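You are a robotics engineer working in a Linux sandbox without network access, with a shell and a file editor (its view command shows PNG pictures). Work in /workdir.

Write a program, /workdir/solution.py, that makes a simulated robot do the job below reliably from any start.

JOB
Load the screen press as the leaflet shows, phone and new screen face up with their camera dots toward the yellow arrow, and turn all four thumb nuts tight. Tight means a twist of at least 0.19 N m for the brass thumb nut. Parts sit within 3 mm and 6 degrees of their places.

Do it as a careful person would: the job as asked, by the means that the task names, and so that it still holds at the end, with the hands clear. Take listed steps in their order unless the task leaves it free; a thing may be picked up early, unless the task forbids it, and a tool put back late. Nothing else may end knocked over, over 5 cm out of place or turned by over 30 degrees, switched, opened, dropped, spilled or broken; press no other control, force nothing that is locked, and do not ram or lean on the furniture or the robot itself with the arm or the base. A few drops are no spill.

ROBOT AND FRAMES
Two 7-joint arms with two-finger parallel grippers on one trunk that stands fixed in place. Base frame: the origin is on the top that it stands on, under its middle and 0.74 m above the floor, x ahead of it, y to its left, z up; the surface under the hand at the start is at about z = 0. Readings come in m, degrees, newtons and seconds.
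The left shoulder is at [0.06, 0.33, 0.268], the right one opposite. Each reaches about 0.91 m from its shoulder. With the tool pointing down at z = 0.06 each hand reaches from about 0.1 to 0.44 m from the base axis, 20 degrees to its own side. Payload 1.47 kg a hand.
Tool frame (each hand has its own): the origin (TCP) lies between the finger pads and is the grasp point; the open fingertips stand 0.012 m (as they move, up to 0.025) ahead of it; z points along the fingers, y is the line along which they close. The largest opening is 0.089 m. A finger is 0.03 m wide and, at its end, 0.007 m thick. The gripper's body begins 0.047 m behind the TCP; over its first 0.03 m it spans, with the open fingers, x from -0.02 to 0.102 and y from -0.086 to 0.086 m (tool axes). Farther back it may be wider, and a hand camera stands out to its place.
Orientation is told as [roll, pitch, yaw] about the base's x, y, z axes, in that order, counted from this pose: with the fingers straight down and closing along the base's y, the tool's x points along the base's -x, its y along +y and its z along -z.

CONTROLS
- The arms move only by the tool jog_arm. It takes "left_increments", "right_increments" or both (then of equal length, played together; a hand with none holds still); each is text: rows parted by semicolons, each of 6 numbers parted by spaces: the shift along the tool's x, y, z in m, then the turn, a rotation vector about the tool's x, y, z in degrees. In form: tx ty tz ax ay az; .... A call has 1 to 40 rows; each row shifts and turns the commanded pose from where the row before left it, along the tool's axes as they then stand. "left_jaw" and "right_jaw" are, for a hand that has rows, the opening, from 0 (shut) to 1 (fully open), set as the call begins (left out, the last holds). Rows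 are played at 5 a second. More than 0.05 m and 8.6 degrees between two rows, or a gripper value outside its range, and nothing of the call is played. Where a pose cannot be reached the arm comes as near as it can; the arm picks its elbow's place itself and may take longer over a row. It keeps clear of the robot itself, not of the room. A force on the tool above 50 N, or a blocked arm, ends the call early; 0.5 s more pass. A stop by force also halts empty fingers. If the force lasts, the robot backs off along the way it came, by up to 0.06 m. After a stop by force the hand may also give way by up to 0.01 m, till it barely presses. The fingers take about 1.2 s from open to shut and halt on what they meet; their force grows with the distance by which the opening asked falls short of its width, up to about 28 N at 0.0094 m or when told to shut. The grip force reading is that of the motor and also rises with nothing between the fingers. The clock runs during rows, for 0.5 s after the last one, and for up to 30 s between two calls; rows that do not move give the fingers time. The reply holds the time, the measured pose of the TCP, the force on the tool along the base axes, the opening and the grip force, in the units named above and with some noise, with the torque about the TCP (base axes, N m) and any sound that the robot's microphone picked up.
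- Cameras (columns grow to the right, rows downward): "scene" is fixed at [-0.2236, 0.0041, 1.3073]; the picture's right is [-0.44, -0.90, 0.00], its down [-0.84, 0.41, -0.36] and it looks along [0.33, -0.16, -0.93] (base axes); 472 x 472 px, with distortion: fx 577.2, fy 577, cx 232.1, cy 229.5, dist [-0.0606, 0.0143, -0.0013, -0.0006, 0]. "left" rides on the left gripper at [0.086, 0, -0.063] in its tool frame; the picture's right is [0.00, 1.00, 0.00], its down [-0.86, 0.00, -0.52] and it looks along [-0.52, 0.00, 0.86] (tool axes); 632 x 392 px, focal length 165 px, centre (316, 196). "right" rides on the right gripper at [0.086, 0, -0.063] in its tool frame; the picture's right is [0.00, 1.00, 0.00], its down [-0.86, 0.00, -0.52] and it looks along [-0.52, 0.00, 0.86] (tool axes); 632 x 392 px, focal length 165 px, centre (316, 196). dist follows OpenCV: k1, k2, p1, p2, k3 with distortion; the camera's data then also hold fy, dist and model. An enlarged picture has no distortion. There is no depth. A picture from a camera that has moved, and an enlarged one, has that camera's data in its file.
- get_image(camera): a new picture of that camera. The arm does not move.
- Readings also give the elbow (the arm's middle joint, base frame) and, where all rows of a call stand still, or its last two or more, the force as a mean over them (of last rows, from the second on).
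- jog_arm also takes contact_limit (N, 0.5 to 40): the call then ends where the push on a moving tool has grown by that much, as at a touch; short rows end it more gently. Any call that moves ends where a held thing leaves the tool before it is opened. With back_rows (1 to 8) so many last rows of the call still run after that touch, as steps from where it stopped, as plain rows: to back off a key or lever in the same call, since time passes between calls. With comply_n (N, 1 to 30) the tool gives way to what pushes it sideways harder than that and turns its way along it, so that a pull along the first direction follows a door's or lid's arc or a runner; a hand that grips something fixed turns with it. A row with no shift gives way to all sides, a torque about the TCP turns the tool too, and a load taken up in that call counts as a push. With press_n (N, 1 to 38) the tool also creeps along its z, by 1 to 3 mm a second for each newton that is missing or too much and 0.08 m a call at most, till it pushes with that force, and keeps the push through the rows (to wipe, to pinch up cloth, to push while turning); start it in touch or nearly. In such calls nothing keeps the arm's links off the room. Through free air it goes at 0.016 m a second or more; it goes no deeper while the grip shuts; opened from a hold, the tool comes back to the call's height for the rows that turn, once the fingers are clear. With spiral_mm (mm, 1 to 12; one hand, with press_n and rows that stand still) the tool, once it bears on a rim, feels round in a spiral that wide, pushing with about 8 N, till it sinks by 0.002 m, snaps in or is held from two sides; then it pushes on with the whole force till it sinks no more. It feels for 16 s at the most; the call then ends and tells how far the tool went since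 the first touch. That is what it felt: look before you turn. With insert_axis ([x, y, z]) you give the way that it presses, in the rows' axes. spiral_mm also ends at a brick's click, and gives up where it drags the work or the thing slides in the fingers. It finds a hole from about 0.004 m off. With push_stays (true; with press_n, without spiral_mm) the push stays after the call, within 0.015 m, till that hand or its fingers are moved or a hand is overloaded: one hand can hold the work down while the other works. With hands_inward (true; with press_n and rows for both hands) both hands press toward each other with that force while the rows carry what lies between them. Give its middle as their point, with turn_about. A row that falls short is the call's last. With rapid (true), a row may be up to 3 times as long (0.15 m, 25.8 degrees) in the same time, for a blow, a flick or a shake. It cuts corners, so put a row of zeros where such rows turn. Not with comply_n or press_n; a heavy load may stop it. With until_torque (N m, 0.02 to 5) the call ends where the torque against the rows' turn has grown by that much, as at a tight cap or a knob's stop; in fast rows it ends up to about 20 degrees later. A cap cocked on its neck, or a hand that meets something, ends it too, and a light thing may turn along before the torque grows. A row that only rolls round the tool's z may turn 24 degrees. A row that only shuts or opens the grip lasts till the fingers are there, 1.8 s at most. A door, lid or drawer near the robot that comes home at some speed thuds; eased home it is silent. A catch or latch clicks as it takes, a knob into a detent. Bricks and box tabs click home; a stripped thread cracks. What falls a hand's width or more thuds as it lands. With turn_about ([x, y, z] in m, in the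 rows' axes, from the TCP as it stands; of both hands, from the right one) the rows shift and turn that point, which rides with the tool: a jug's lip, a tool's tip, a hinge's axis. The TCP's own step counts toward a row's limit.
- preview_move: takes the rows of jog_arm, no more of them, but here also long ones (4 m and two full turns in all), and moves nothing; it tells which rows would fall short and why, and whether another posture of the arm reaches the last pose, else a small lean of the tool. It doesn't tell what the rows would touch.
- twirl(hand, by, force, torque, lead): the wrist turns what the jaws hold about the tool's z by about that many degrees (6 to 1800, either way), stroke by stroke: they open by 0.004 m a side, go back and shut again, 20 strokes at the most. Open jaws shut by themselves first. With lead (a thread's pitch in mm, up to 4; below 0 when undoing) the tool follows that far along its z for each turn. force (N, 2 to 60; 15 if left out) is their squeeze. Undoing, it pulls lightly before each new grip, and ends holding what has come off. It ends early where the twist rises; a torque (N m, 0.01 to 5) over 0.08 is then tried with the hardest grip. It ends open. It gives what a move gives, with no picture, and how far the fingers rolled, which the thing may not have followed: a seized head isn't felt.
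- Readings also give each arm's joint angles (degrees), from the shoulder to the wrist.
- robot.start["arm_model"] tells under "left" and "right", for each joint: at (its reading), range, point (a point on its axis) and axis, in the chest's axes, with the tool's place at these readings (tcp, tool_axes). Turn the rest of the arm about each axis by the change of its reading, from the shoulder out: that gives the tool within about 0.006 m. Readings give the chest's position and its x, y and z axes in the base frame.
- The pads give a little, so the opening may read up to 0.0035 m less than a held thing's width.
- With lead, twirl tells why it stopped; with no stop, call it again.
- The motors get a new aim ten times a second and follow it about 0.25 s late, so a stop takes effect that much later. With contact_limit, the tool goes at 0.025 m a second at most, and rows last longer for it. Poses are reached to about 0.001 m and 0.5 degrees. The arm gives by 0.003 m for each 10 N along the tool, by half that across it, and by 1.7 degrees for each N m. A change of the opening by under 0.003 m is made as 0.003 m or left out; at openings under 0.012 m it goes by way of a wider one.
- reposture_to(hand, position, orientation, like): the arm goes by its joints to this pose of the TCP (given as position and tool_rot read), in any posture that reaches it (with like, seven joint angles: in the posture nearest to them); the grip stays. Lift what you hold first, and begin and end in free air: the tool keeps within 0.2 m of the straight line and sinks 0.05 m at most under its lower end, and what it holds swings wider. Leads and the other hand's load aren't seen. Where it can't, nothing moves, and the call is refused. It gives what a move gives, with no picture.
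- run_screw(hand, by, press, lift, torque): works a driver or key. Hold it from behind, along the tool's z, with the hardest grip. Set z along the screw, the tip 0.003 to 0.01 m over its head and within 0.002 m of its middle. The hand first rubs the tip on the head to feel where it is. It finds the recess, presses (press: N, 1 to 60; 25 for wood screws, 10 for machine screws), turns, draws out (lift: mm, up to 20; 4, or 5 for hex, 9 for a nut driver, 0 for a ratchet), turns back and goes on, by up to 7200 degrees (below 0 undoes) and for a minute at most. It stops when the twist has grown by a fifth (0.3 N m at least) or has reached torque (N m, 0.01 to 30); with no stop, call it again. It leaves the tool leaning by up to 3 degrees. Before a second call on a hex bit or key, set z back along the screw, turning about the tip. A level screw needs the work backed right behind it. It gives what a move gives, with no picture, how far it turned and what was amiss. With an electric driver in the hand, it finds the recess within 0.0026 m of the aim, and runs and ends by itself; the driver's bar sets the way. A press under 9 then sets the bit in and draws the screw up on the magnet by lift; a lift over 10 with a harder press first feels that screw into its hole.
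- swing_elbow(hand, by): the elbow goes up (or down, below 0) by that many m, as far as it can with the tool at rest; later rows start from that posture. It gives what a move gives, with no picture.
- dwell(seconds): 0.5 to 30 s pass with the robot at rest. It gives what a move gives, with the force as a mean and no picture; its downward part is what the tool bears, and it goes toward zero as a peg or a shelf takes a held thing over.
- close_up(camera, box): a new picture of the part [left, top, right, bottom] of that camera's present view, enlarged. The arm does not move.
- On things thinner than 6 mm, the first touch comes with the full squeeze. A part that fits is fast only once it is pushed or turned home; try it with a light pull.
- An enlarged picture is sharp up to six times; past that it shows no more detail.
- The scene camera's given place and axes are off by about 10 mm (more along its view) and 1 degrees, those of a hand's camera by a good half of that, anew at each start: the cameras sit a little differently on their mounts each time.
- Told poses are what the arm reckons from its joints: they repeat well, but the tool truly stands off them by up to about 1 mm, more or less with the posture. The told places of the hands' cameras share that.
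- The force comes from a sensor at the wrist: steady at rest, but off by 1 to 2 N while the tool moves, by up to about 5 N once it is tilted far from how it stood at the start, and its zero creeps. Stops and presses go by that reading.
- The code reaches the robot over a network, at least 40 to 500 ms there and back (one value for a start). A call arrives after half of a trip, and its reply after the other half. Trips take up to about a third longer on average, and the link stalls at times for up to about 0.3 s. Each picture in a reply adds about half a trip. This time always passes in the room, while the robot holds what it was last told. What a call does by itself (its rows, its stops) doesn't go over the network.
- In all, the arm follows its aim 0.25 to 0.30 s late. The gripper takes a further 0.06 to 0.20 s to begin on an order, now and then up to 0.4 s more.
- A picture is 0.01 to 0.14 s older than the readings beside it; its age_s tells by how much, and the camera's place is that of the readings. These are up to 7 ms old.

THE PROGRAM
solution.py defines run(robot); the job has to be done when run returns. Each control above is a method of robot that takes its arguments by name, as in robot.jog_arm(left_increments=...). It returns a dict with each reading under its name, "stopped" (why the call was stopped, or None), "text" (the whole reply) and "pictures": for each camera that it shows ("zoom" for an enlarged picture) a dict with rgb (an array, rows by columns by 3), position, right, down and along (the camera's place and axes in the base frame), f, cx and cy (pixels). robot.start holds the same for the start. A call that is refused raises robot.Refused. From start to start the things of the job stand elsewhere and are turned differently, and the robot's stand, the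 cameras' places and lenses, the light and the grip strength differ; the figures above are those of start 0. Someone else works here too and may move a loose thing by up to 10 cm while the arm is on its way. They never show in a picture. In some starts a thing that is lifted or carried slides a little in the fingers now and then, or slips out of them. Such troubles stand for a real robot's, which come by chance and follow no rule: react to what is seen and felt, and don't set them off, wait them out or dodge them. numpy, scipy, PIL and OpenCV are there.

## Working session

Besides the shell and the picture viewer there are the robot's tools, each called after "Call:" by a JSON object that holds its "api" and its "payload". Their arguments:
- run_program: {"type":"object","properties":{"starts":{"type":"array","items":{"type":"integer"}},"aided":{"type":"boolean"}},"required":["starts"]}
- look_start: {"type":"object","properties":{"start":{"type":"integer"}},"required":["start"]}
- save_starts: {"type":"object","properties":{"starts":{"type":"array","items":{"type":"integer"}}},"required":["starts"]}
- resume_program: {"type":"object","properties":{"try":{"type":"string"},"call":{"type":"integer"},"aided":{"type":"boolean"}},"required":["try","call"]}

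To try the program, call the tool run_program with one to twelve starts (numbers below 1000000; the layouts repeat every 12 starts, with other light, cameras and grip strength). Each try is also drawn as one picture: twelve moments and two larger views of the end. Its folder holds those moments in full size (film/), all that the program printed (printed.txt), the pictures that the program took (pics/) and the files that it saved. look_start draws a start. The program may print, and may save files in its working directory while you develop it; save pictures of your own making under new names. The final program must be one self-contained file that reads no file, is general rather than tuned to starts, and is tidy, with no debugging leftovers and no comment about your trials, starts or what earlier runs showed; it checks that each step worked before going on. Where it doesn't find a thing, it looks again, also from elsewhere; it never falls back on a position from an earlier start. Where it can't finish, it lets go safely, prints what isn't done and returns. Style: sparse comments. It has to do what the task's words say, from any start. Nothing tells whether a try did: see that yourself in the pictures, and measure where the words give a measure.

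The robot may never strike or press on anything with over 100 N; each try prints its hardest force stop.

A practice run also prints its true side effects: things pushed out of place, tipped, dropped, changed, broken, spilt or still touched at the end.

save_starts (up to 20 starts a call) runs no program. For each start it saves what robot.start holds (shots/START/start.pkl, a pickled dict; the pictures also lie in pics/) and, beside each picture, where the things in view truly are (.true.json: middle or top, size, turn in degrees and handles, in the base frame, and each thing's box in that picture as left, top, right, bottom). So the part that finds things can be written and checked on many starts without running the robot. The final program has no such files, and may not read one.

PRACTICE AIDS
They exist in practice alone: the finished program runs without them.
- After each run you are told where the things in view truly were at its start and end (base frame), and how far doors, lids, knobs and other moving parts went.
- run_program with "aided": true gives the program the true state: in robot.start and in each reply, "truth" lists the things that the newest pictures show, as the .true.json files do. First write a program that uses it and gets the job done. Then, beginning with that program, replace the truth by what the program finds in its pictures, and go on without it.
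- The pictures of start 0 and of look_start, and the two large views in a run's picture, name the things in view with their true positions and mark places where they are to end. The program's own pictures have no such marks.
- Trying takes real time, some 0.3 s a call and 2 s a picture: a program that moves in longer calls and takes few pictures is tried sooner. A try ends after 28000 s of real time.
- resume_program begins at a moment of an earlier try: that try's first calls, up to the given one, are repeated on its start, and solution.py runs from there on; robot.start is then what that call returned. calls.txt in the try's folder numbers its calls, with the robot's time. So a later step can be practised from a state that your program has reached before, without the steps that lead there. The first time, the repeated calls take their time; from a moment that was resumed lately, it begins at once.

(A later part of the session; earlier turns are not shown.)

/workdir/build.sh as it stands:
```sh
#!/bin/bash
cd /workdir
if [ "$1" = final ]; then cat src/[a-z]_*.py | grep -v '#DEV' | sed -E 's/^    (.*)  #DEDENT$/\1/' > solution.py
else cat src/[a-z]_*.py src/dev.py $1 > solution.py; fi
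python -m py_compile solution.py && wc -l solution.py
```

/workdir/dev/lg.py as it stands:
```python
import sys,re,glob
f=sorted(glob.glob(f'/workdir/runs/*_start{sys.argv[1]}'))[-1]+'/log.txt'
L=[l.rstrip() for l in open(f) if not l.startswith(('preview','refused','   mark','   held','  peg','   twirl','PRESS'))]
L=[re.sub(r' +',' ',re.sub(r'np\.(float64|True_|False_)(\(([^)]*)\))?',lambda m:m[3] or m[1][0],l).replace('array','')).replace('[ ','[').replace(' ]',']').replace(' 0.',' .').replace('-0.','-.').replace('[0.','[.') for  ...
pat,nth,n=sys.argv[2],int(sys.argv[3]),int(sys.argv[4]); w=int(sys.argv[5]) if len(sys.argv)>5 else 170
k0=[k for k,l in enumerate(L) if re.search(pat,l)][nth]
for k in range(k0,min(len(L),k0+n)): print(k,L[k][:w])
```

```bash
cd /workdir; ./build.sh; cp -r src old/src_044
```

```text
2233 solution.py
```

Call:
{"api": "run_program", "payload": {"starts": [100,112,124,136,101,102,103,105,106,107,108,109]}}

```text
start 100: the program ran to its end; ended at 2285 s after 1168 calls; force stops 0; side effects: none; picture: runs/044_start100/film.png
truly, at the start (base frame, m): blue bed mat middle [0.192, -0.042, 0.015], turned -90.0 degrees; purple phone body middle [0.192, 0.048, 0.017], turned -90.0 degrees; new glass screen middle [0.195, -0.319, 0.014], turned -88.0 degrees; yellow cushion pad middle [0.198, -0.409, 0.015], turned -88.0 degrees; silver pressure plate middle [0.201, -0.499, 0.017], turned -88.0 degrees; red stop peg middle [0.355, -0.101, 0.016], turned 157.0 degrees; red stop peg middle [0.453, 0.07, 0.016], turned 65.0 degrees; white spacer sleeve middle [0.4, 0.111, 0.012], turned 138.0 degrees; red stop peg middle [0.377, -0.147, 0.016], turned -130.0 degrees; white spacer sleeve middle [0.23, 0.201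, 0.012], turned -171.0 degrees; red stop peg middle [0.193, 0.211, 0.016], turned -45.0 degrees; white spacer sleeve middle [0.407, -0.127, 0.012], turned -102.0 degrees; green cross bar middle [0.32, -0.329, 0.017], turned -84.0 degrees; green cross bar middle [0.362, -0.324, 0.017], turned -84.0 degrees; orange job token middle [0.14, 0.151, 0.016], turned -80.0 degrees; brass thumb nut middle [0.437, -0.572, 0.007], turned 56.0 degrees
truly, at the end (base frame, m): blue bed mat middle [0.232, -0.172, 0.018], turned -90.0 degrees; purple phone body middle [0.232, -0.172, 0.023], turned -90.0 degrees; new glass screen middle [0.232, -0.172, 0.028], turned -91.0 degrees; yellow cushion pad middle [0.231, -0.172, 0.031], turned -90.0 degrees; silver pressure plate middle [0.232, -0.173, 0.037], turned -90.0 degrees; white spacer sleeve middle [0.277, -0.22, 0.028], turned -137.0 degrees; red stop peg middle [0.258, -0.139, 0.022], turned 78.0 degrees; white spacer sleeve middle [0.188, -0.123, 0.028], turned 97.0 degrees; red stop peg middle [0.165, -0.19, 0.022], turned -114.0 degrees; white spacer sleeve middle [0.277, -0.123, 0.028], turned 28.0 degrees; red stop peg middle [0.298, -0.154, 0.022], turned -63.0 degrees; white spacer sleeve middle [0.187, -0.221, 0.028], turned 92.0 degrees; green cross bar middle [0.186, -0.171, 0.045], turned -90.0 degrees; green cross bar middle [0.278, -0.173, 0.045], turned -90.0 degrees; orange job token middle [0.153, -0.13, 0.019], turned -89.0 degrees; brass thumb nut middle [0.187, -0.221, 0.055], turned 92.0 degrees
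Counter()

start 112: the program ran to its end; ended at 2172 s after 1043 calls; force stops 0; side effects: none; picture: runs/044_start112/film.png
truly, at the start (base frame, m): blue bed mat middle [0.192, -0.042, 0.015], turned -90.0 degrees; purple phone body middle [0.192, 0.048, 0.017], turned -90.0 degrees; new glass screen middle [0.195, -0.319, 0.014], turned -88.0 degrees; yellow cushion pad middle [0.198, -0.409, 0.015], turned -88.0 degrees; silver pressure plate middle [0.201, -0.499, 0.017], turned -88.0 degrees; red stop peg middle [0.355, -0.101, 0.016], turned 157.0 degrees; white spacer sleeve middle [0.001, -0.093, 0.012], turned 72.0 degrees; red stop peg middle [0.453, 0.07, 0.016], turned 65.0 degrees; white spacer sleeve middle [0.4, 0.111, 0.012], turned 138.0 degrees; red stop peg middle [0.377, -0.147, 0.016], turned -130.0 degrees; white spacer sleeve middle [0.23, 0.201, 0.012], turned -171.0 degrees; red stop peg middle [0.193, 0.211, 0.016], turned -45.0 degrees; white spacer sleeve middle [0.407, -0.127, 0.012], turned -102.0 degrees; green cross bar middle [0.32, -0.329, 0.017], turned -84.0 degrees; green cross bar middle [0.362, -0.324, 0.017], turned -84.0 degrees; orange job token middle [0.14, 0.151, 0.016], turned -80.0 degrees
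truly, at the end (base frame, m): blue bed mat middle [0.232, -0.172, 0.018], turned -90.0 degrees; purple phone body middle [0.232, -0.173, 0.023], turned -90.0 degrees; new glass screen middle [0.231, -0.172, 0.028], turned -89.0 degrees; yellow cushion pad middle [0.232, -0.172, 0.031], turned -90.0 degrees; silver pressure plate middle [0.233, -0.172, 0.037], turned -89.0 degrees; white spacer sleeve middle [0.277, -0.221, 0.028], turned 152.0 degrees; white spacer sleeve middle [0.187, -0.123, 0.028], turned 97.0 degrees; red stop peg middle [0.299, -0.154, 0.022], turned -130.0 degrees; white spacer sleeve middle [0.277, -0.122, 0.028], turned 28.0 degrees; red stop peg middle [0.258, -0.138, 0.022], turned -94.0 degrees; white spacer sleeve middle [0.187, -0.221, 0.028], turned 91.0 degrees; green cross bar middle [0.187, -0.172, 0.045], turned -90.0 degrees; green cross bar middle [0.277, -0.173, 0.045], turned -90.0 degrees; orange job token middle [0.14, 0.151, 0.016], turned -80.0 degrees; brass thumb nut middle [0.187, -0.221, 0.055], turned 95.0 degrees; brass thumb nut middle [0.078, -0.415, 0.007], turned -31.0 degrees
LOST thumb nut [ 0.0857 -0.4451  0.0667]
Stopped: there is no way to grip the thumb nut. Not done: 1 x thumb nut, 1 x job token.
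Counter({'there is no way to grip the thumb nut': 9, 'there is no way to slide the thumb nut': 4, 'the fingers do not close on the thumb nut': 2, 'the thumb nut has moved': 1, 'stopped in row 3 (right hand): the held th': 1})

start 124: the program ran to its end; ended at 2487 s after 1333 calls; force stops 0; side effects: none; picture: runs/044_start124/film.png
truly, at the start (base frame, m): blue bed mat middle [0.192, -0.042, 0.015], turned -90.0 degrees; purple phone body middle [0.192, 0.048, 0.017], turned -90.0 degrees; new glass screen middle [0.195, -0.319, 0.014], turned -88.0 degrees; yellow cushion pad middle [0.198, -0.409, 0.015], turned -88.0 degrees; silver pressure plate middle [0.201, -0.499, 0.017], turned -88.0 degrees; red stop peg middle [0.355, -0.101, 0.016], turned 157.0 degrees; white spacer sleeve middle [0.001, -0.093, 0.012], turned 72.0 degrees; red stop peg middle [0.453, 0.07, 0.016], turned 65.0 degrees; white spacer sleeve middle [0.4, 0.111, 0.012], turned 138.0 degrees; red stop peg middle [0.377, -0.147, 0.016], turned -130.0 degrees; white spacer sleeve middle [0.23, 0.201, 0.012], turned -171.0 degrees; white spacer sleeve middle [0.407, -0.127, 0.012], turned -102.0 degrees; green cross bar middle [0.32, -0.329, 0.017], turned -84.0 degrees; green cross bar middle [0.362, -0.324, 0.017], turned -84.0 degrees; orange job token middle [0.14, 0.151, 0.016], turned -80.0 degrees; brass thumb nut middle [0.437, -0.572, 0.007], turned 56.0 degrees
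truly, at the end (base frame, m): blue bed mat middle [0.233, -0.173, 0.018], turned -90.0 degrees; purple phone body middle [0.232, -0.172, 0.023], turned -91.0 degrees; new glass screen middle [0.231, -0.17, 0.028], turned -91.0 degrees; yellow cushion pad middle [0.231, -0.171, 0.031], turned -90.0 degrees; silver pressure plate middle [0.231, -0.171, 0.037], turned -90.0 degrees; red stop peg middle [0.206, -0.206, 0.022], turned 81.0 degrees; red stop peg middle [0.258, -0.138, 0.022], turned -76.0 degrees; white spacer sleeve middle [0.187, -0.123, 0.028], turned 94.0 degrees; red stop peg middle [0.165, -0.19, 0.022], turned -111.0 degrees; white spacer sleeve middle [0.277, -0.122, 0.028], turned 28.0 degrees; white spacer sleeve middle [0.187, -0.221, 0.028], turned 92.0 degrees; green cross bar middle [0.187, -0.172, 0.045], turned -90.0 degrees; green cross bar middle [0.277, -0.173, 0.045], turned -90.0 degrees; orange job token middle [0.152, -0.13, 0.019], turned -77.0 degrees; brass thumb nut middle [0.277, -0.123, 0.055], turned 119.0 degrees; brass thumb nut middle [0.187, -0.221, 0.055], turned 57.0 degrees
LOST red peg [0.4111 0.1913 0.1574]
LOST bed mat [ 0.1923 -0.0412  0.126 ]
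LOST thumb nut [ 0.348  -0.5935  0.1233]
Counter({'stopped in row 15 (left hand): the held th': 1, 'stopped in row 6 (left hand): the held thi': 1, 'the thumb nut has moved': 1, 'stopped in row 6 (right hand): the held th': 1})

start 136: the program ran to its end; ended at 1741 s after 983 calls; force stops 0; side effects: none; picture: runs/044_start136/film.png
truly, at the start (base frame, m): blue bed mat middle [0.192, -0.042, 0.015], turned -90.0 degrees; purple phone body middle [0.192, 0.048, 0.017], turned -90.0 degrees; new glass screen middle [0.195, -0.319, 0.014], turned -88.0 degrees; yellow cushion pad middle [0.198, -0.409, 0.015], turned -88.0 degrees; silver pressure plate middle [0.201, -0.499, 0.017], turned -88.0 degrees; red stop peg middle [0.355, -0.101, 0.016], turned 157.0 degrees; white spacer sleeve middle [0.001, -0.093, 0.012], turned 72.0 degrees; red stop peg middle [0.453, 0.07, 0.016], turned 65.0 degrees; white spacer sleeve middle [0.4, 0.111, 0.012], turned 138.0 degrees; red stop peg middle [0.377, -0.147, 0.016], turned -130.0 degrees; white spacer sleeve middle [0.23, 0.201, 0.012], turned -171.0 degrees; red stop peg middle [0.193, 0.211, 0.016], turned -45.0 degrees; white spacer sleeve middle [0.407, -0.127, 0.012], turned -102.0 degrees; green cross bar middle [0.32, -0.329, 0.017], turned -84.0 degrees; green cross bar middle [0.362, -0.324, 0.017], turned -84.0 degrees; orange job token middle [0.14, 0.151, 0.016], turned -80.0 degrees
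truly, at the end (base frame, m): blue bed mat middle [0.231, -0.173, 0.018], turned -90.0 degrees; purple phone body middle [0.232, -0.172, 0.023], turned -90.0 degrees; new glass screen middle [0.231, -0.171, 0.028], turned -90.0 degrees; yellow cushion pad middle [0.23, -0.171, 0.031], turned -90.0 degrees; silver pressure plate middle [0.232, -0.171, 0.037], turned -91.0 degrees; red stop peg middle [0.165, -0.19, 0.022], turned -180.0 degrees; white spacer sleeve middle [0.277, -0.221, 0.028], turned 152.0 degrees; white spacer sleeve middle [0.187, -0.123, 0.028], turned 95.0 degrees; red stop peg middle [0.299, -0.154, 0.022], turned -125.0 degrees; white spacer sleeve middle [0.186, -0.221, 0.028], turned 92.0 degrees; green cross bar middle [0.186, -0.172, 0.045], turned -90.0 degrees; green cross bar middle [0.276, -0.171, 0.045], turned -90.0 degrees; orange job token middle [0.14, 0.151, 0.016], turned -80.0 degrees; brass thumb nut middle [0.187, -0.221, 0.055], turned 96.0 degrees; brass thumb nut middle [0.277, -0.221, 0.055], turned 45.0 degrees; brass thumb nut middle [0.041, -0.409, 0.007], turned -49.0 degrees
Stopped: there is no way to grip the thumb nut. Not done: 1 x thumb nut, 1 x job token.
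Counter({'there is no way to grip the thumb nut': 7, 'there is no way to slide the thumb nut': 3})

start 101: the program ran to its end; ended at 2175 s after 1053 calls; force stops 0; side effects: none; picture: runs/044_start101/film.png
truly, at the start (base frame, m): blue bed mat middle [0.194, -0.057, 0.015], turned -88.0 degrees; purple phone body middle [0.191, 0.033, 0.017], turned -88.0 degrees; new glass screen middle [0.192, -0.302, 0.014], turned -90.0 degrees; yellow cushion pad middle [0.192, -0.392, 0.015], turned -90.0 degrees; silver pressure plate middle [0.192, -0.482, 0.017], turned -90.0 degrees; white spacer sleeve middle [0.391, -0.243, 0.012], turned 28.0 degrees; red stop peg middle [0.369, -0.142, 0.016], turned 75.0 degrees; white spacer sleeve middle [0.088, 0.098, 0.012], turned 96.0 degrees; red stop peg middle [0.355, -0.211, 0.016], turned -55.0 degrees; white spacer sleeve middle [0.339, 0.095, 0.017], turned 125.0 degrees; red stop peg middle [0.306, -0.078, 0.016], turned 171.0 degrees; white spacer sleeve middle [0.41, -0.29, 0.012], turned -179.0 degrees; green cross bar middle [0.311, -0.332, 0.017], turned -90.0 degrees; green cross bar middle [0.353, -0.332, 0.017], turned -90.0 degrees; orange job token middle [0.29, 0.165, 0.016], turned -98.0 degrees; brass thumb nut middle [0.079, -0.216, 0.007], turned 161.0 degrees
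truly, at the end (base frame, m): blue bed mat middle [0.233, -0.171, 0.018], turned -90.0 degrees; purple phone body middle [0.231, -0.172, 0.023], turned -90.0 degrees; new glass screen middle [0.233, -0.171, 0.028], turned -90.0 degrees; yellow cushion pad middle [0.232, -0.172, 0.031], turned -90.0 degrees; silver pressure plate middle [0.233, -0.172, 0.037], turned -90.0 degrees; red stop peg middle [0.206, -0.205, 0.022], turned 9.0 degrees; white spacer sleeve middle [0.277, -0.123, 0.028], turned 60.0 degrees; white spacer sleeve middle [0.186, -0.123, 0.028], turned 88.0 degrees; red stop peg middle [0.165, -0.19, 0.022], turned -23.0 degrees; white spacer sleeve middle [0.277, -0.22, 0.028], turned -122.0 degrees; white spacer sleeve middle [0.187, -0.222, 0.028], turned 26.0 degrees; green cross bar middle [0.277, -0.173, 0.045], turned -90.0 degrees; green cross bar middle [0.188, -0.172, 0.045], turned -90.0 degrees; orange job token middle [0.152, -0.13, 0.019], turned -78.0 degrees; brass thumb nut middle [0.277, -0.123, 0.055], turned -96.0 degrees; brass thumb nut middle [0.187, -0.221, 0.055], turned -72.0 degrees
Counter({'the white sleeve has moved': 1})

start 102: the program ran to its end; ended at 2287 s after 978 calls; force stops 0; side effects: none; picture: runs/044_start102/film.png
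truly, at the start (base frame, m): blue bed mat middle [0.13, -0.029, 0.015], turned -95.0 degrees; purple phone body middle [0.137, 0.061, 0.017], turned -95.0 degrees; new glass screen middle [0.188, -0.299, 0.014], turned -88.0 degrees; yellow cushion pad middle [0.192, -0.389, 0.015], turned -88.0 degrees; silver pressure plate middle [0.196, -0.479, 0.017], turned -88.0 degrees; red stop peg middle [0.418, -0.008, 0.016], turned -38.0 degrees; white spacer sleeve middle [0.239, -0.008, 0.012], turned 97.0 degrees; red stop peg middle [0.422, -0.04, 0.016], turned 74.0 degrees; white spacer sleeve middle [0.405, 0.09, 0.012], turned 79.0 degrees; red stop peg middle [0.416, -0.251, 0.016], turned 66.0 degrees; white spacer sleeve middle [0.423, -0.317, 0.012], turned 174.0 degrees; red stop peg middle [0.408, -0.104, 0.016], turned -17.0 degrees; white spacer sleeve middle [0.134, 0.153, 0.012], turned 119.0 degrees; green cross bar middle [0.312, -0.363, 0.017], turned -85.0 degrees; green cross bar middle [0.353, -0.36, 0.017], turned -85.0 degrees; orange job token middle [0.252, 0.124, 0.016], turned -108.0 degrees
truly, at the end (base frame, m): blue bed mat middle [0.232, -0.172, 0.018], turned -90.0 degrees; purple phone body middle [0.23, -0.171, 0.023], turned -90.0 degrees; new glass screen middle [0.231, -0.168, 0.028], turned -94.0 degrees; yellow cushion pad middle [0.231, -0.17, 0.031], turned -94.0 degrees; silver pressure plate middle [0.231, -0.17, 0.037], turned -94.0 degrees; red stop peg middle [0.298, -0.154, 0.022], turned -64.0 degrees; white spacer sleeve middle [0.276, -0.222, 0.028], turned 52.0 degrees; white spacer sleeve middle [0.187, -0.122, 0.028], turned -3.0 degrees; red stop peg middle [0.164, -0.19, 0.022], turned 116.0 degrees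; white spacer sleeve middle [0.186, -0.22, 0.028], turned -23.0 degrees; red stop peg middle [0.205, -0.206, 0.022], turned 19.0 degrees; green cross bar middle [0.187, -0.171, 0.045], turned -91.0 degrees; green cross bar middle [0.276, -0.172, 0.045], turned -90.0 degrees; orange job token middle [0.152, -0.13, 0.019], turned -103.0 degrees; brass thumb nut middle [0.187, -0.123, 0.055], turned 121.0 degrees; brass thumb nut middle [0.276, -0.221, 0.055], turned 93.0 degrees
Counter()

start 103: the program ran to its end; ended at 2300 s after 1125 calls; force stops 0; side effects: none; picture: runs/044_start103/film.png
truly, at the start (base frame, m): blue bed mat middle [0.192, -0.042, 0.015], turned -90.0 degrees; purple phone body middle [0.192, 0.048, 0.017], turned -90.0 degrees; new glass screen middle [0.192, -0.302, 0.014], turned -90.0 degrees; yellow cushion pad middle [0.192, -0.392, 0.015], turned -90.0 degrees; silver pressure plate middle [0.192, -0.482, 0.017], turned -90.0 degrees; red stop peg middle [0.285, 0.121, 0.016], turned 177.0 degrees; white spacer sleeve middle [0.387, -0.215, 0.012], turned 132.0 degrees; red stop peg middle [0.207, 0.215, 0.016], turned 124.0 degrees; white spacer sleeve middle [0.084, -0.024, 0.012], turned 150.0 degrees; red stop peg middle [0.085, -0.226, 0.016], turned 0.0 degrees; white spacer sleeve middle [0.234, 0.117, 0.012], turned 165.0 degrees; red stop peg middle [0.071, 0.11, 0.016], turned -13.0 degrees; white spacer sleeve middle [0.412, 0.011, 0.012], turned 8.0 degrees; green cross bar middle [0.352, -0.326, 0.017], turned -104.0 degrees; green cross bar middle [0.393, -0.336, 0.017], turned -104.0 degrees; orange job token middle [0.279, 0.185, 0.016], turned -122.0 degrees
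truly, at the end (base frame, m): blue bed mat middle [0.231, -0.172, 0.018], turned -90.0 degrees; purple phone body middle [0.232, -0.172, 0.023], turned -90.0 degrees; new glass screen middle [0.232, -0.17, 0.028], turned -90.0 degrees; yellow cushion pad middle [0.231, -0.171, 0.031], turned -90.0 degrees; silver pressure plate middle [0.233, -0.172, 0.037], turned -90.0 degrees; red stop peg middle [0.257, -0.138, 0.022], turned 63.0 degrees; white spacer sleeve middle [0.186, -0.222, 0.028], turned -22.0 degrees; red stop peg middle [0.298, -0.154, 0.022], turned 55.0 degrees; white spacer sleeve middle [0.276, -0.122, 0.028], turned -175.0 degrees; red stop peg middle [0.165, -0.191, 0.022], turned -55.0 degrees; white spacer sleeve middle [0.187, -0.124, 0.028], turned 139.0 degrees; red stop peg middle [0.205, -0.206, 0.022], turned 101.0 degrees; white spacer sleeve middle [0.277, -0.221, 0.028], turned 126.0 degrees; green cross bar middle [0.277, -0.173, 0.045], turned -90.0 degrees; green cross bar middle [0.187, -0.173, 0.045], turned -90.0 degrees; orange job token middle [0.151, -0.13, 0.019], turned -131.0 degrees
Counter()

start 105: the program ran to its end; ended at 2321 s after 1070 calls; force stops 0; side effects: none; picture: runs/044_start105/film.png
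truly, at the start (base frame, m): blue bed mat middle [0.192, -0.042, 0.015], turned -90.0 degrees; purple phone body middle [0.192, 0.048, 0.017], turned -90.0 degrees; new glass screen middle [0.192, -0.302, 0.014], turned -90.0 degrees; yellow cushion pad middle [0.192, -0.392, 0.015], turned -90.0 degrees; silver pressure plate middle [0.192, -0.482, 0.017], turned -90.0 degrees; red stop peg middle [0.379, -0.145, 0.016], turned -96.0 degrees; white spacer sleeve middle [0.399, -0.049, 0.017], turned 103.0 degrees; red stop peg middle [0.284, 0.137, 0.016], turned 170.0 degrees; white spacer sleeve middle [0.408, -0.181, 0.012], turned -119.0 degrees; red stop peg middle [0.367, -0.112, 0.016], turned 49.0 degrees; white spacer sleeve middle [0.028, -0.139, 0.012], turned -3.0 degrees; white spacer sleeve middle [0.057, -0.193, 0.012], turned -172.0 degrees; green cross bar middle [0.305, -0.324, 0.017], turned -85.0 degrees; green cross bar middle [0.346, -0.32, 0.017], turned -85.0 degrees; orange job token middle [0.226, 0.181, 0.016], turned -92.0 degrees; brass thumb nut middle [0.463, -0.414, 0.007], turned -146.0 degrees
truly, at the end (base frame, m): blue bed mat middle [0.232, -0.172, 0.018], turned -90.0 degrees; purple phone body middle [0.232, -0.171, 0.023], turned -90.0 degrees; new glass screen middle [0.232, -0.171, 0.028], turned -90.0 degrees; yellow cushion pad middle [0.232, -0.17, 0.031], turned -89.0 degrees; silver pressure plate middle [0.232, -0.171, 0.037], turned -89.0 degrees; red stop peg middle [0.298, -0.154, 0.022], turned -91.0 degrees; white spacer sleeve middle [0.278, -0.123, 0.028], turned 157.0 degrees; red stop peg middle [0.206, -0.205, 0.022], turned 65.0 degrees; white spacer sleeve middle [0.277, -0.221, 0.028], turned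 134.0 degrees; red stop peg middle [0.165, -0.19, 0.022], turned 70.0 degrees; white spacer sleeve middle [0.187, -0.123, 0.028], turned -91.0 degrees; white spacer sleeve middle [0.187, -0.221, 0.028], turned 70.0 degrees; green cross bar middle [0.187, -0.173, 0.045], turned -90.0 degrees; green cross bar middle [0.277, -0.173, 0.045], turned -90.0 degrees; orange job token middle [0.152, -0.13, 0.019], turned -75.0 degrees; brass thumb nut middle [0.187, -0.221, 0.055], turned -153.0 degrees
Counter({'the white sleeve is not where it was': 1})

start 106: the program ran to its end; ended at 2275 s after 1141 calls; force stops 0; side effects: none; picture: runs/044_start106/film.png
truly, at the start (base frame, m): blue bed mat middle [0.195, -0.041, 0.015], turned -91.0 degrees; purple phone body middle [0.198, 0.049, 0.017], turned -91.0 degrees; new glass screen middle [0.195, -0.295, 0.014], turned -92.0 degrees; yellow cushion pad middle [0.192, -0.384, 0.015], turned -92.0 degrees; silver pressure plate middle [0.188, -0.474, 0.017], turned -92.0 degrees; white spacer sleeve middle [0.099, -0.069, 0.012], turned 10.0 degrees; red stop peg middle [0.298, 0.224, 0.016], turned -61.0 degrees; red stop peg middle [0.332, 0.119, 0.016], turned 155.0 degrees; white spacer sleeve middle [0.405, 0.084, 0.012], turned 166.0 degrees; green cross bar middle [0.303, -0.337, 0.017], turned -90.0 degrees; green cross bar middle [0.345, -0.337, 0.017], turned -90.0 degrees; orange job token middle [0.295, 0.174, 0.016], turned -78.0 degrees; brass thumb nut middle [0.398, -0.523, 0.007], turned 166.0 degrees; brass thumb nut middle [0.294, -0.577, 0.007], turned 69.0 degrees; brass thumb nut middle [0.364, -0.178, 0.007], turned 84.0 degrees; screen press leaflet middle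 [0.543, -0.142, 0.133], turned -90.0 degrees
truly, at the end (base frame, m): blue bed mat middle [0.232, -0.172, 0.018], turned -90.0 degrees; purple phone body middle [0.232, -0.171, 0.023], turned -90.0 degrees; new glass screen middle [0.233, -0.173, 0.028], turned -90.0 degrees; yellow cushion pad middle [0.232, -0.173, 0.031], turned -90.0 degrees; silver pressure plate middle [0.232, -0.173, 0.037], turned -90.0 degrees; red stop peg middle [0.206, -0.206, 0.022], turned 118.0 degrees; white spacer sleeve middle [0.187, -0.221, 0.028], turned 171.0 degrees; red stop peg middle [0.299, -0.154, 0.022], turned -97.0 degrees; white spacer sleeve middle [0.277, -0.222, 0.028], turned 175.0 degrees; red stop peg middle [0.258, -0.138, 0.022], turned -171.0 degrees; white spacer sleeve middle [0.187, -0.123, 0.028], turned -89.0 degrees; red stop peg middle [0.165, -0.19, 0.022], turned 128.0 degrees; white spacer sleeve middle [0.277, -0.123, 0.028], turned 7.0 degrees; green cross bar middle [0.277, -0.172, 0.045], turned -90.0 degrees; green cross bar middle [0.187, -0.172, 0.045], turned -90.0 degrees; orange job token middle [0.152, -0.13, 0.019], turned -87.0 degrees
Counter({'the white sleeve is not where it was': 1, 'the white sleeve has moved': 1})

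start 107: the program ran to its end; ended at 1958 s after 1021 calls; force stops 0; side effects: none; picture: runs/044_start107/film.png
truly, at the start (base frame, m): blue bed mat middle [0.177, -0.055, 0.015], turned -90.0 degrees; purple phone body middle [0.177, 0.035, 0.017], turned -90.0 degrees; new glass screen middle [0.192, -0.302, 0.014], turned -90.0 degrees; yellow cushion pad middle [0.192, -0.392, 0.015], turned -90.0 degrees; silver pressure plate middle [0.192, -0.482, 0.017], turned -90.0 degrees; red stop peg middle [0.396, -0.201, 0.016], turned -71.0 degrees; white spacer sleeve middle [0.368, -0.135, 0.012], turned -15.0 degrees; red stop peg middle [0.401, 0.182, 0.016], turned 76.0 degrees; white spacer sleeve middle [0.271, 0.162, 0.012], turned -125.0 degrees; red stop peg middle [0.175, 0.109, 0.016], turned -71.0 degrees; white spacer sleeve middle [0.219, 0.148, 0.012], turned -3.0 degrees; red stop peg middle [0.396, -0.01, 0.016], turned 108.0 degrees; white spacer sleeve middle [0.366, -0.199, 0.012], turned 76.0 degrees; green cross bar middle [0.35, -0.328, 0.017], turned -89.0 degrees; green cross bar middle [0.392, -0.327, 0.017], turned -89.0 degrees; orange job token middle [0.124, 0.167, 0.016], turned -76.0 degrees
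truly, at the end (base frame, m): blue bed mat middle [0.231, -0.173, 0.018], turned -90.0 degrees; purple phone body middle [0.231, -0.172, 0.023], turned -90.0 degrees; new glass screen middle [0.233, -0.173, 0.028], turned -90.0 degrees; yellow cushion pad middle [0.233, -0.174, 0.031], turned -90.0 degrees; silver pressure plate middle [0.233, -0.174, 0.037], turned -90.0 degrees; red stop peg middle [0.165, -0.19, 0.022], turned -49.0 degrees; white spacer sleeve middle [0.276, -0.221, 0.028], turned 156.0 degrees; red stop peg middle [0.299, -0.154, 0.022], turned 28.0 degrees; white spacer sleeve middle [0.277, -0.123, 0.028], turned -99.0 degrees; red stop peg middle [0.258, -0.138, 0.022], turned 28.0 degrees; white spacer sleeve middle [0.187, -0.123, 0.028], turned -32.0 degrees; white spacer sleeve middle [0.186, -0.221, 0.028], turned -89.0 degrees; green cross bar middle [0.188, -0.173, 0.045], turned -90.0 degrees; green cross bar middle [0.277, -0.173, 0.045], turned -90.0 degrees; orange job token middle [0.151, -0.13, 0.019], turned -78.0 degrees; brass thumb nut middle [0.277, -0.123, 0.055], turned 54.0 degrees
Counter()

start 108: the program ran to its end; ended at 2255 s after 1086 calls; force stops 0; side effects: none; picture: runs/044_start108/film.png
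truly, at the start (base frame, m): blue bed mat middle [0.158, -0.048, 0.015], turned -97.0 degrees; purple phone body middle [0.169, 0.041, 0.017], turned -97.0 degrees; new glass screen middle [0.204, -0.288, 0.014], turned -88.0 degrees; yellow cushion pad middle [0.207, -0.378, 0.015], turned -88.0 degrees; silver pressure plate middle [0.209, -0.468, 0.017], turned -88.0 degrees; white spacer sleeve middle [0.41, 0.131, 0.012], turned -44.0 degrees; red stop peg middle [0.35, 0.111, 0.016], turned 143.0 degrees; white spacer sleeve middle [0.367, -0.12, 0.012], turned -63.0 degrees; red stop peg middle [0.41, 0.028, 0.016], turned -141.0 degrees; white spacer sleeve middle [0.397, -0.194, 0.012], turned 171.0 degrees; red stop peg middle [0.068, -0.218, 0.016], turned -106.0 degrees; white spacer sleeve middle [0.284, 0.131, 0.012], turned 174.0 degrees; green cross bar middle [0.311, -0.332, 0.017], turned -90.0 degrees; green cross bar middle [0.353, -0.332, 0.017], turned -90.0 degrees; orange job token middle [0.187, 0.144, 0.016], turned -82.0 degrees; brass thumb nut middle [0.484, -0.336, 0.007], turned 79.0 degrees
truly, at the end (base frame, m): blue bed mat middle [0.232, -0.172, 0.018], turned -90.0 degrees; purple phone body middle [0.231, -0.172, 0.023], turned -89.0 degrees; new glass screen middle [0.232, -0.171, 0.028], turned -89.0 degrees; yellow cushion pad middle [0.231, -0.171, 0.031], turned -90.0 degrees; silver pressure plate middle [0.231, -0.171, 0.037], turned -90.0 degrees; white spacer sleeve middle [0.187, -0.123, 0.028], turned -110.0 degrees; red stop peg middle [0.258, -0.138, 0.022], turned 29.0 degrees; white spacer sleeve middle [0.277, -0.221, 0.028], turned 105.0 degrees; red stop peg middle [0.205, -0.206, 0.022], turned 114.0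 degrees; white spacer sleeve middle [0.187, -0.222, 0.028], turned 2.0 degrees; red stop peg middle [0.165, -0.19, 0.022], turned -144.0 degrees; white spacer sleeve middle [0.277, -0.123, 0.028], turned 134.0 degrees; green cross bar middle [0.276, -0.171, 0.045], turned -90.0 degrees; green cross bar middle [0.187, -0.173, 0.045], turned -90.0 degrees; orange job token middle [0.151, -0.13, 0.019], turned -77.0 degrees; brass thumb nut middle [0.187, -0.221, 0.055], turned -61.0 degrees
LOST thumb nut [ 0.4853 -0.3426  0.107 ]
Counter({'stopped in row 5 (right hand): the held th': 1})

start 109: the program ran to its end; ended at 3019 s after 1395 calls; force stops 0; side effects: none; picture: runs/044_start109/film.png
truly, at the start (base frame, m): blue bed mat middle [0.18, -0.038, 0.015], turned -77.0 degrees; purple phone body middle [0.16, 0.05, 0.017], turned -77.0 degrees; new glass screen middle [0.191, -0.292, 0.014], turned -89.0 degrees; yellow cushion pad middle [0.192, -0.382, 0.015], turned -89.0 degrees; silver pressure plate middle [0.193, -0.472, 0.017], turned -89.0 degrees; red stop peg middle [0.287, 0.178, 0.016], turned 96.0 degrees; white spacer sleeve middle [0.399, 0.088, 0.012], turned 40.0 degrees; red stop peg middle [0.367, -0.127, 0.016], turned -165.0 degrees; white spacer sleeve middle [0.231, 0.165, 0.012], turned 122.0 degrees; red stop peg middle [0.304, 0.118, 0.016], turned 75.0 degrees; white spacer sleeve middle [0.334, 0.153, 0.012], turned -42.0 degrees; red stop peg middle [0.409, -0.086, 0.016], turned 143.0 degrees; white spacer sleeve middle [0.387, -0.187, 0.012], turned -34.0 degrees; green cross bar middle [0.298, -0.343, 0.017], turned -91.0 degrees; green cross bar middle [0.34, -0.343, 0.017], turned -91.0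 degrees; orange job token middle [0.146, 0.139, 0.016], turned -92.0 degrees
truly, at the end (base frame, m): blue bed mat middle [0.233, -0.173, 0.018], turned -90.0 degrees; purple phone body middle [0.233, -0.172, 0.023], turned -90.0 degrees; new glass screen middle [0.233, -0.172, 0.028], turned -88.0 degrees; yellow cushion pad middle [0.234, -0.173, 0.031], turned -89.0 degrees; silver pressure plate middle [0.234, -0.174, 0.037], turned -88.0 degrees; red stop peg middle [0.299, -0.154, 0.022], turned 63.0 degrees; white spacer sleeve middle [0.276, -0.221, 0.028], turned 120.0 degrees; red stop peg middle [0.165, -0.19, 0.022], turned -142.0 degrees; white spacer sleeve middle [0.277, -0.123, 0.028], turned 161.0 degrees; red stop peg middle [0.258, -0.139, 0.022], turned 115.0 degrees; white spacer sleeve middle [0.187, -0.124, 0.028], turned -79.0 degrees; red stop peg middle [0.206, -0.206, 0.022], turned 135.0 degrees; white spacer sleeve middle [0.187, -0.221, 0.028], turned 156.0 degrees; green cross bar middle [0.277, -0.173, 0.045], turned -91.0 degrees; green cross bar middle [0.187, -0.172, 0.045], turned -90.0 degrees; orange job token middle [0.146, 0.139, 0.016], turned -92.0 degrees
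Stopped: the thumb nuts do not stay tight. Not done: 1 x thumb nut, 1 x job token.
Counter({'the fingers do not close on the phone': 1})
```

```bash
cd /workdir; grep -n -E 'twirl|TROUBLE|STOP|PRESS|seated|spiral' runs/044_start109/log.txt | tail -n 45 | cut -c1-330
```

```text
200:   twirl 60 [-0.8  0.7 -2.4] [ 80. -16. -32. 160. 165. -34. -27.] ['fingers rolled: 1050.0', 'strokes: 7'] 1317.3 1050.0
201:   twirl 60 [-1.3  0.6 -0.6] [105. -25. -50. 161. 150. -39. -89.] ['fingers rolled: 105.0', 'strokes: 4', 'stopped: the twist at the wrist rose to the torque asked for'] 1349.5 105.0
209:  seated -170 [121. -17. -84. 145. 153. -40.  49.]
213:PRESS [ 0.2326 -0.1724  0.016 ] 0.1 0.9 2
214:   twirl -80 [-0.5  0.1 -2.5] [128. -10. -95. 144. 164. -36. 126.] ['fingers rolled: 1080.0', 'strokes: 7'] 1486.6 1080.0
215:   twirl -80 [-0.8  0.6 -2.9] [121.  -7. -91. 145. 169. -35. 121.] ['fingers rolled: 1080.0', 'strokes: 7'] 1559.9 1080.0
216:   twirl -80 [-0.6  0.3 -0.1] [129. -51. -79. 152. 119. -61.  20.] ['fingers rolled: 10.0', 'strokes: 2', 'stopped: the twist at the wrist rose to the torque asked for'] 1582.0 10.0
224:  seated 0 [159. -48. -78. 151. 122. -59. -54.]
229:   twirl -40 [-0.8  0.9 -3.4] [161. -11. -96. 144. 162. -37. 120.] ['fingers rolled: 1080.0', 'strokes: 7'] 1700.5 1080.0
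230:   twirl -40 [-0.8  0.6 -3.6] [162. -10. -96. 144. 162. -36. 121.] ['fingers rolled: 1080.0', 'strokes: 7'] 1774.1 1080.0
231:   twirl -40 [ 0.3 -0.5 -0.6] [162. -56. -79. 152. 116. -65.   1.] ['fingers rolled: 1.0', 'strokes: 2', 'stopped: the twist at the wrist rose to the torque asked for'] 1795.7 1.0
239:  seated -150 [156. -40. -93. 137. 129. -54.  69.]
243:PRESS [ 0.2326 -0.1724  0.016 ] 0.1 0.91 2
244:   twirl -60 [-0.9  1.1 -4. ] [ 166.  -24. -110.  134.  146.  -44.  141.] ['fingers rolled: 1080.0', 'strokes: 7'] 1929.6 1080.0
245:   twirl -60 [-0.5  0.7 -4.2] [ 164.  -24. -109.  134.  146.  -43.  140.] ['fingers rolled: 1080.0', 'strokes: 7'] 2002.5 1080.0
246:   twirl -60 [-0.6  0.4 -1.3] [156. -56. -88. 140. 115. -66.  26.] ['fingers rolled: 20.0', 'strokes: 2', 'stopped: the twist at the wrist rose to the torque asked for'] 2024.9 20.0
250:   twirl 60 [-1.7  2.7 -3.4] [ 84. -16. -35. 159. 164. -35. -15.] ['fingers rolled: 871.0', 'strokes: 8'] 2109.9 871.0
251:   twirl 60 [-1.  1. -1.] [ 94. -19. -42. 160. 158. -36. -50.] ['fingers rolled: 98.0', 'strokes: 3', 'stopped: the twist at the wrist rose to the torque asked for'] 2136.5 98.0
255:PRESS [ 0.2326 -0.1724  0.016 ] 0.1 0.9 2
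256:   twirl -80 [-0.8  0.4 -0.5] [127.  -5. -97. 144. 171. -36. -36.] ['fingers rolled: 21.0', 'strokes: 2', 'stopped: the twist at the wrist rose to the torque asked for'] 2178.3 21.0
260:   twirl -40 [-0.1  0.1 -0.3] [156. -10. -91. 144. 163. -37. -50.] ['fingers rolled: 10.0', 'strokes: 2', 'stopped: the twist at the wrist rose to the torque asked for'] 2199.4 10.0
264:PRESS [ 0.2326 -0.1728  0.016 ] 0.1 0.92 2
265:   twirl -60 [-0.7  0.5 -1.1] [158. -39. -95. 137. 129. -53.  66.] ['fingers rolled: 248.0', 'strokes: 5', 'stopped: the twist at the wrist rose to the torque asked for'] 2263.0 248.0
269:   twirl 60 [-0.6  1.4 -2.4] [ 82. -16. -34. 160. 165. -35. -13.] ['fingers rolled: 692.0', 'strokes: 8'] 2340.8 692.0
270:   twirl 60 [-1.3  0.9 -0.2] [109. -27. -51. 162. 147. -40. -77.] ['fingers rolled: 133.0', 'strokes: 3', 'stopped: the twist at the wrist rose to the torque asked for'] 2366.8 133.0
275:PRESS [ 0.2326 -0.1728  0.016 ] 0.1 0.91 2
276:   twirl -80 [-1.2 -0.6 -0.7] [126.  -5. -95. 144. 171. -35. -35.] ['fingers rolled: 21.0', 'strokes: 2', 'stopped: the twist at the wrist rose to the torque asked for'] 2411.8 21.0
280:   twirl -40 [-0.7  1.  -1.9] [161. -44. -81. 151. 124. -55.  43.] ['fingers rolled: 413.0', 'strokes: 9', 'stopped: the twist at the wrist rose to the torque asked for'] 2486.7 413.0
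284:PRESS [ 0.2326 -0.1728  0.016 ] -0.1 0.88 2
285:   twirl -60 [-0.4  0.3  0.2] [155. -58. -87. 140. 114. -68. -10.] ['fingers rolled: 236.0', 'strokes: 4', 'stopped: the twist at the wrist rose to the torque asked for'] 2543.6 236.0
289:   twirl 60 [-0.9  0.2 -0.1] [ 135.  -62.  -66.  168.  119.  -67. -131.] ['fingers rolled: 44.0', 'strokes: 2', 'stopped: the twist at the wrist rose to the torque asked for'] 2568.3 44.0
293:PRESS [ 0.2326 -0.1724  0.016 ] 0.1 0.93 2
294:   twirl -80 [-0.6  0.6 -0.1] [ 136.   -2. -108.  144.  176.  -35.  175.] ['fingers rolled: 223.0', 'strokes: 8', 'stopped: the arm has no room for the strokes'] 2636.7 223.0
295:   twirl -80 [-0.6 -0.2 -0.2] [131. -60. -79. 153. 113. -69. -13.] ['fingers rolled: 37.0', 'strokes: 2', 'stopped: the twist at the wrist rose to the torque asked for'] 2661.9 37.0
298:   twirl -30 [-0.3  0.6 -0.5] [160. -44. -80. 151. 124. -55.  -0.] ['fingers rolled: 21.0', 'strokes: 2', 'stopped: the twist at the wrist rose to the torque asked for'] 2685.3 21.0
302:PRESS [ 0.2326 -0.1724  0.016 ] 0.1 0.91 2
303:   twirl -60 [-0.4  0.2 -1.6] [156. -58. -87. 140. 114. -68.  -9.] ['fingers rolled: 236.0', 'strokes: 4', 'stopped: the twist at the wrist rose to the torque asked for'] 2741.6 236.0
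307:   twirl 60 [-0.9 -0.1 -0.3] [ 135.  -62.  -67.  168.  119.  -67. -131.] ['fingers rolled: 37.0', 'strokes: 2', 'stopped: the twist at the wrist rose to the torque asked for'] 2771.6 37.0
311:PRESS [ 0.2326 -0.1724  0.016 ] -0.1 0.89 2
312:   twirl -80 [-0.1  0.5 -1.3] [ 139.   -3. -111.  144.  176.  -35.  174.] ['fingers rolled: 223.0', 'strokes: 9', 'stopped: the arm has no room for the strokes'] 2847.5 223.0
313:   twirl -80 [-0.5  0.4 -0.1] [131. -60. -79. 153. 114. -68. -13.] ['fingers rolled: 37.0', 'strokes: 2', 'stopped: the twist at the wrist rose to the torque asked for'] 2873.5 37.0
316:   twirl -30 [-1.  -0.1 -1.6] [ 163.   -3. -104.  144.  176.  -35.  174.] ['fingers rolled: 243.0', 'strokes: 8', 'stopped: the arm has no room for the strokes'] 2932.8 243.0
317:   twirl -30 [ 0.3 -0.6 -0.5] [161. -56. -79. 153. 116. -65.   8.] ['fingers rolled: 21.0', 'strokes: 2', 'stopped: the twist at the wrist rose to the torque asked for'] 2956.8 21.0
321:PRESS [ 0.2326 -0.1724  0.016 ] 0.1 0.91 2
322:   twirl -60 [-0.7  1.3 -1.4] [156. -58. -87. 140. 114. -68.  -8.] ['fingers rolled: 236.0', 'strokes: 4', 'stopped: the twist at the wrist rose to the torque asked for'] 3012.5 236.0
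```

```bash
cd /workdir; python dev/lg.py 102 '^bed mat' 1 75 200
```

```text
Traceback (most recent call last):
  File "/workdir/dev/lg.py", line 6, in <module>
    k0=[k for k,l in enumerate(L) if re.search(pat,l)][nth]
       ~~~~~~~~~~~~~~~~~~~~~~~~~~~~~~~~~~~~~~~~~~~~~~~^^^^^
IndexError: list index out of range
```

```bash
cd /workdir; ls runs/044_start109; tail -n 30 runs/044_start109/calls.txt | cut -c1-220; grep -h twirl runs/044_start10[0-8]/log.txt runs/044_start124/log.txt | sed -E 's/.*\[(.fingers[^]]*)\].*/\1/' | sed -e "s/stopped: the twist at the wrist rose to the torque asked for/TQ/" -e "s/fingers rolled: //" -e "s/strokes: /s/" -e "s/'//g" -e 's/, /,/g' | tr '\n' ' ' | fold -w 220
```

```text
calls.txt
film
film.png
log.txt
pics
printed.txt
snaps.pkl
solution.py
views.pkl
1365 2942.3 s jog_arm
1366 2943.5 s jog_arm
1367 2956.8 s twirl
1368 2958.1 s jog_arm
1369 2959.7 s jog_arm
1370 2959.8 s close_up
1371 2960.1 s preview_move
1372 2961.6 s jog_arm
1373 2961.7 s close_up
1374 2961.8 s close_up
1375 2962.0 s preview_move
1376 2964.5 s jog_arm
1377 2964.6 s close_up
1378 2964.8 s preview_move
1379 2970.4 s jog_arm
1380 2970.5 s close_up
1381 2974.8 s preview_move
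1382 2978.8 s jog_arm
1383 2980.1 s jog_arm
1384 2981.4 s jog_arm
1385 2982.6 s jog_arm
1386 2983.9 s jog_arm
1387 2985.1 s jog_arm
1388 2986.3 s jog_arm
1389 3012.5 s twirl
1390 3013.7 s jog_arm
1391 3015.3 s jog_arm
1392 3015.4 s close_up
1393 3015.7 s preview_move
1394 3019.3 s jog_arm
1050.0,s7 1050.0,s7 121.0,s3,TQ 1080.0,s7 1080.0,s7 21.0,s2,TQ 1080.0,s7 1080.0,s7 21.0,s2,TQ 1080.0,s7 1080.0,s7 11.0,s2,TQ 128.0,s3,TQ 45.0,s2,TQ 641.0,s6,TQ 22.0,s2,TQ 38.0,s2,TQ 31.0,s2,TQ 1050.0,s7 1050.0,s7 120.0,s
3,TQ 1080.0,s7 1080.0,s7 45.0,s2,TQ 1080.0,s7 1042.0,s8,TQ 222.0,s7,stopped: the arm has no room for the strokes 1080.0,s7 903.0,s7,TQ 20.0,s2,TQ 42.0,s2,TQ 2.0,s2,TQ 1050.0,s7 1050.0,s7 82.0,s3,TQ 1080.0,s7 1080.0,s7 10
.0,s2,TQ 1080.0,s7 1028.0,s8,TQ 1080.0,s7 1080.0,s7 54.0,s2,TQ 1.0,s2,TQ 30.0,s2,TQ 10.0,s2,TQ 1050.0,s7 1050.0,s7 83.0,s3,TQ 1080.0,s7 1080.0,s7 20.0,s2,TQ 1080.0,s7 1080.0,s7 10.0,s2,TQ 1080.0,s7 1080.0,s7 44.0,s2,TQ 1
.0,s2,TQ 41.0,s2,TQ 10.0,s2,TQ 1050.0,s7 1050.0,s7 82.0,s3,TQ 1080.0,s7 1080.0,s7 20.0,s2,TQ 1080.0,s7 1080.0,s7 10.0,s2,TQ 1080.0,s7 1080.0,s7 43.0,s2,TQ 1.0,s2,TQ 1.0,s2,TQ 9.0,s2,TQ 1050.0,s7 1050.0,s7 133.0,s3,TQ 108
0.0,s7 1080.0,s7 53.0,s2,TQ 1080.0,s7 1080.0,s7 1.0,s2,TQ 1080.0,s7 1080.0,s7 10.0,s2,TQ 35.0,s2,TQ 54.0,s2,TQ 10.0,s2,TQ 10.0,s2,TQ 333.0,s7,TQ 10.0,s2,TQ 16.0,s2,TQ 20.0,s2,TQ 1050.0,s7 1050.0,s7 121.0,s3,TQ 1080.0,s7 
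1080.0,s7 11.0,s2,TQ 1080.0,s7 1080.0,s7 55.0,s2,TQ 1080.0,s7 1080.0,s7 45.0,s2,TQ 2.0,s2,TQ 22.0,s2,TQ 2.0,s2,TQ 1050.0,s7 1050.0,s7 82.0,s3,TQ 1080.0,s7 1053.0,s8,TQ 1080.0,s7 1080.0,s7 9.0,s2,TQ 1080.0,s7 1080.0,s7 54
.0,s2,TQ 1.0,s2,TQ 1.0,s2,TQ 19.0,s2,TQ 1050.0,s7 1050.0,s7 119.0,s3,TQ 1080.0,s7 1080.0,s7 20.0,s2,TQ 231.0,s7,stopped: the arm has no room for the strokes 1080.0,s7 887.0,s7,TQ 1080.0,s7 1080.0,s7 10.0,s2,TQ 1.0,s2,TQ 
1.0,s2,TQ 1.0,s2,TQ 
```

```bash
cd /workdir; python dev/lg.py 102 '^bed mat' 0 62 200
```

```text
31 bed mat [.131 -.029 .012] [. . 1.] .76 try 1 call 217
32  seen left [.1294 -.0281 .014] [-1.2 .7 1.6] .85 2 1
33  near [-5. . .] [. -.2 .4] .77 [-. -.1 .1] .81 [100. 1. -21. 150. . 29. 74.]
34  lower True [-.4 -.1 .8] [-.2 .3 1.]
35  seated 0 [92. 29. -22. 114. 17. 40. 60.]
36  check bed mat [1.5 .9 .1] .3 .86 True
37 phone [.138 .061 .015] [. . 1.] .76 try 1 call 253
38  seen left [.1368 .0611 .017] [-.7 .1 1.7] .9 2 1
39  near [-5. . .] [-. -.2 .3] .93 [-. -.1 .2] .9 [94. -17. -24. 167. -14. 30. 79.]
40  lower True [-.7 .2 -.2] [-.5 .1 1.3]
41  seated 0 [93. 29. -23. 114. 17. 40. 60.]
42  check phone [-1.2 .3 .2] .2 .89 True
43 new screen [.19 -.3 .014] [. . 1.] .89 try 1 call 288
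44  seen right [.1894 -.2999 .0141] [-.3 .1 .2] .87 2 1
45  near [2. . .] [-.2 -.1 -.4] .93 [-. -. -.] .88 [83. -29. -50. 171. 140. -36. -111.]
46  lower True [.4 -.1 1.8] [.5 .1 -.9]
47  seated 0 [156. -12. -105. 148. 156. -31. -109.]
48  check new screen [-.4 .2 -.3] .1 .91 True
49 cushion pad [.194 -.389 .015] [. . 1.] .77 try 1 call 337
50  seen right [.193 -.3901 .0158] [-1.2 -1.1 .9] .76 2 1
51  near [2. . -.] [.3 . -.] .76 [.2 . .1] .76 [68. -54. -67. 174. 117. -57. -122.]
52  lower True [-.1 -.6 1.1] [.6 -.1 .5]
53  seated 0 [148. -18. -94. 149. 147. -34. -98.]
54  check cushion pad [.5 -. .4] .7 .72 True
55 pressure plate [.196 -.479 .017] [. . 1.] .93 try 1 call 373
56  seen right [.1962 -.4791 .0163] [-.1 -. -.5] .88 2 1
57  near [-178. . -.] [. . .5] .85 [.1 . .1] .86 [38. -14. -75. 154. 154. -32. -17.]
58  lower True [.1 .2 -.4] [-.1 .1 .]
59  seated 180 [154. -10. -104. 147. 161. -32. 65.]
60  check pressure plate [-.4 . -.] .1 .94 True
61 white sleeve [.423 -.318 .013] [. . 1.] .92 try 1 call 404
62  seen right [.4235 -.3183 .0128] [.3 -. -.4] .92 2 1
63  near [-150. . .] [-.3 -.2 .2] .9 [. -. -.1] .91 [130. -47. -107. 122. 124. -57. 25.]
64  touched 2.6 [-.5 -.1 2.1] [.1 . -.3]
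65  lower True [.7 . 47.] [. .1 .]
66  spiral [-1.3 .3 -1.2] [-1.8 .5 4.8] it sank and bears again, or i
67  seated 0 [137. -56. -69. 172. 114. -60. -52.]
68  check white sleeve [-.6 .2 .1] .2 .65 False
69  check white sleeve [-.6 .2 .4] .1 .65 True
70 white sleeve [.239 -.006 .012] [. . 1.] .86 try 1 call 440
71  seen left [.239 -.0071 .0125] [-. -.6 .5] .9 2 1
72  near [-75. -. .] [. -. -.2] .88 [. -. -.1] .89 [103. 1. -42. 148. 1. 31. -14.]
73  lower True [-.3 -.1 10.2] [-.5 -.4 -.4]
74  spiral [-1.3 -.5 -1.6] [-.8 .5 7.2]
75  seated 70 [103. 44. -41. 95. 34. 53. 122.]
76  check white sleeve [-1.4 -.5 .2] 1.2 .77 True
77 white sleeve [.404 .091 .012] [. . 1.] .93 try 1 call 479
78  seen left [.4047 .0902 .0121] [.3 -.6 -.1] .9 2 1
79  near [15. -. -.] [-. -. -.] .93 [-. -. .] .91 [94. 14. -58. 139. 21. 35. 35.]
80  lower True [1. -.1 46.3] [.2 .3 .2]
81  spiral [-. -.6 -.7] [-1. -.4 2.2] it sank and bears again, or is
82  seated -70 [113. 20. -38. 128. 20. 38. -10.]
83  check white sleeve [-.5 .6 .2] .2 .72 True
84 white sleeve [.134 .154 .013] [. . 1.] .88 try 1 call 516
85  seen left [.134 .1534 .0129] [.1 -.2 -.3] .93 2 1
86  near [15. . -.] [.1 -. -.4] .88 [. . -.3] .88 [148. -17. -67. 157. 151. -34. -57.]
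87  lower True [.1 -.1 47.5] [.3 .2 .2]
88  spiral [-.4 -1.1 -.2] [-.9 .2 3.5] it sank and bears again, or is
89  seated -100 [37. 22. 27. 122. -15. 38. -26.]
90  check white sleeve [-.6 -1.2 .2] .2 .75 True
91 cross bar [.313 -.364 .016] [. . 1.] .81 try 1 call 561
92  seen right [.3126 -.3638 .0154] [.1 -.3 -.4] .83 2 1
```

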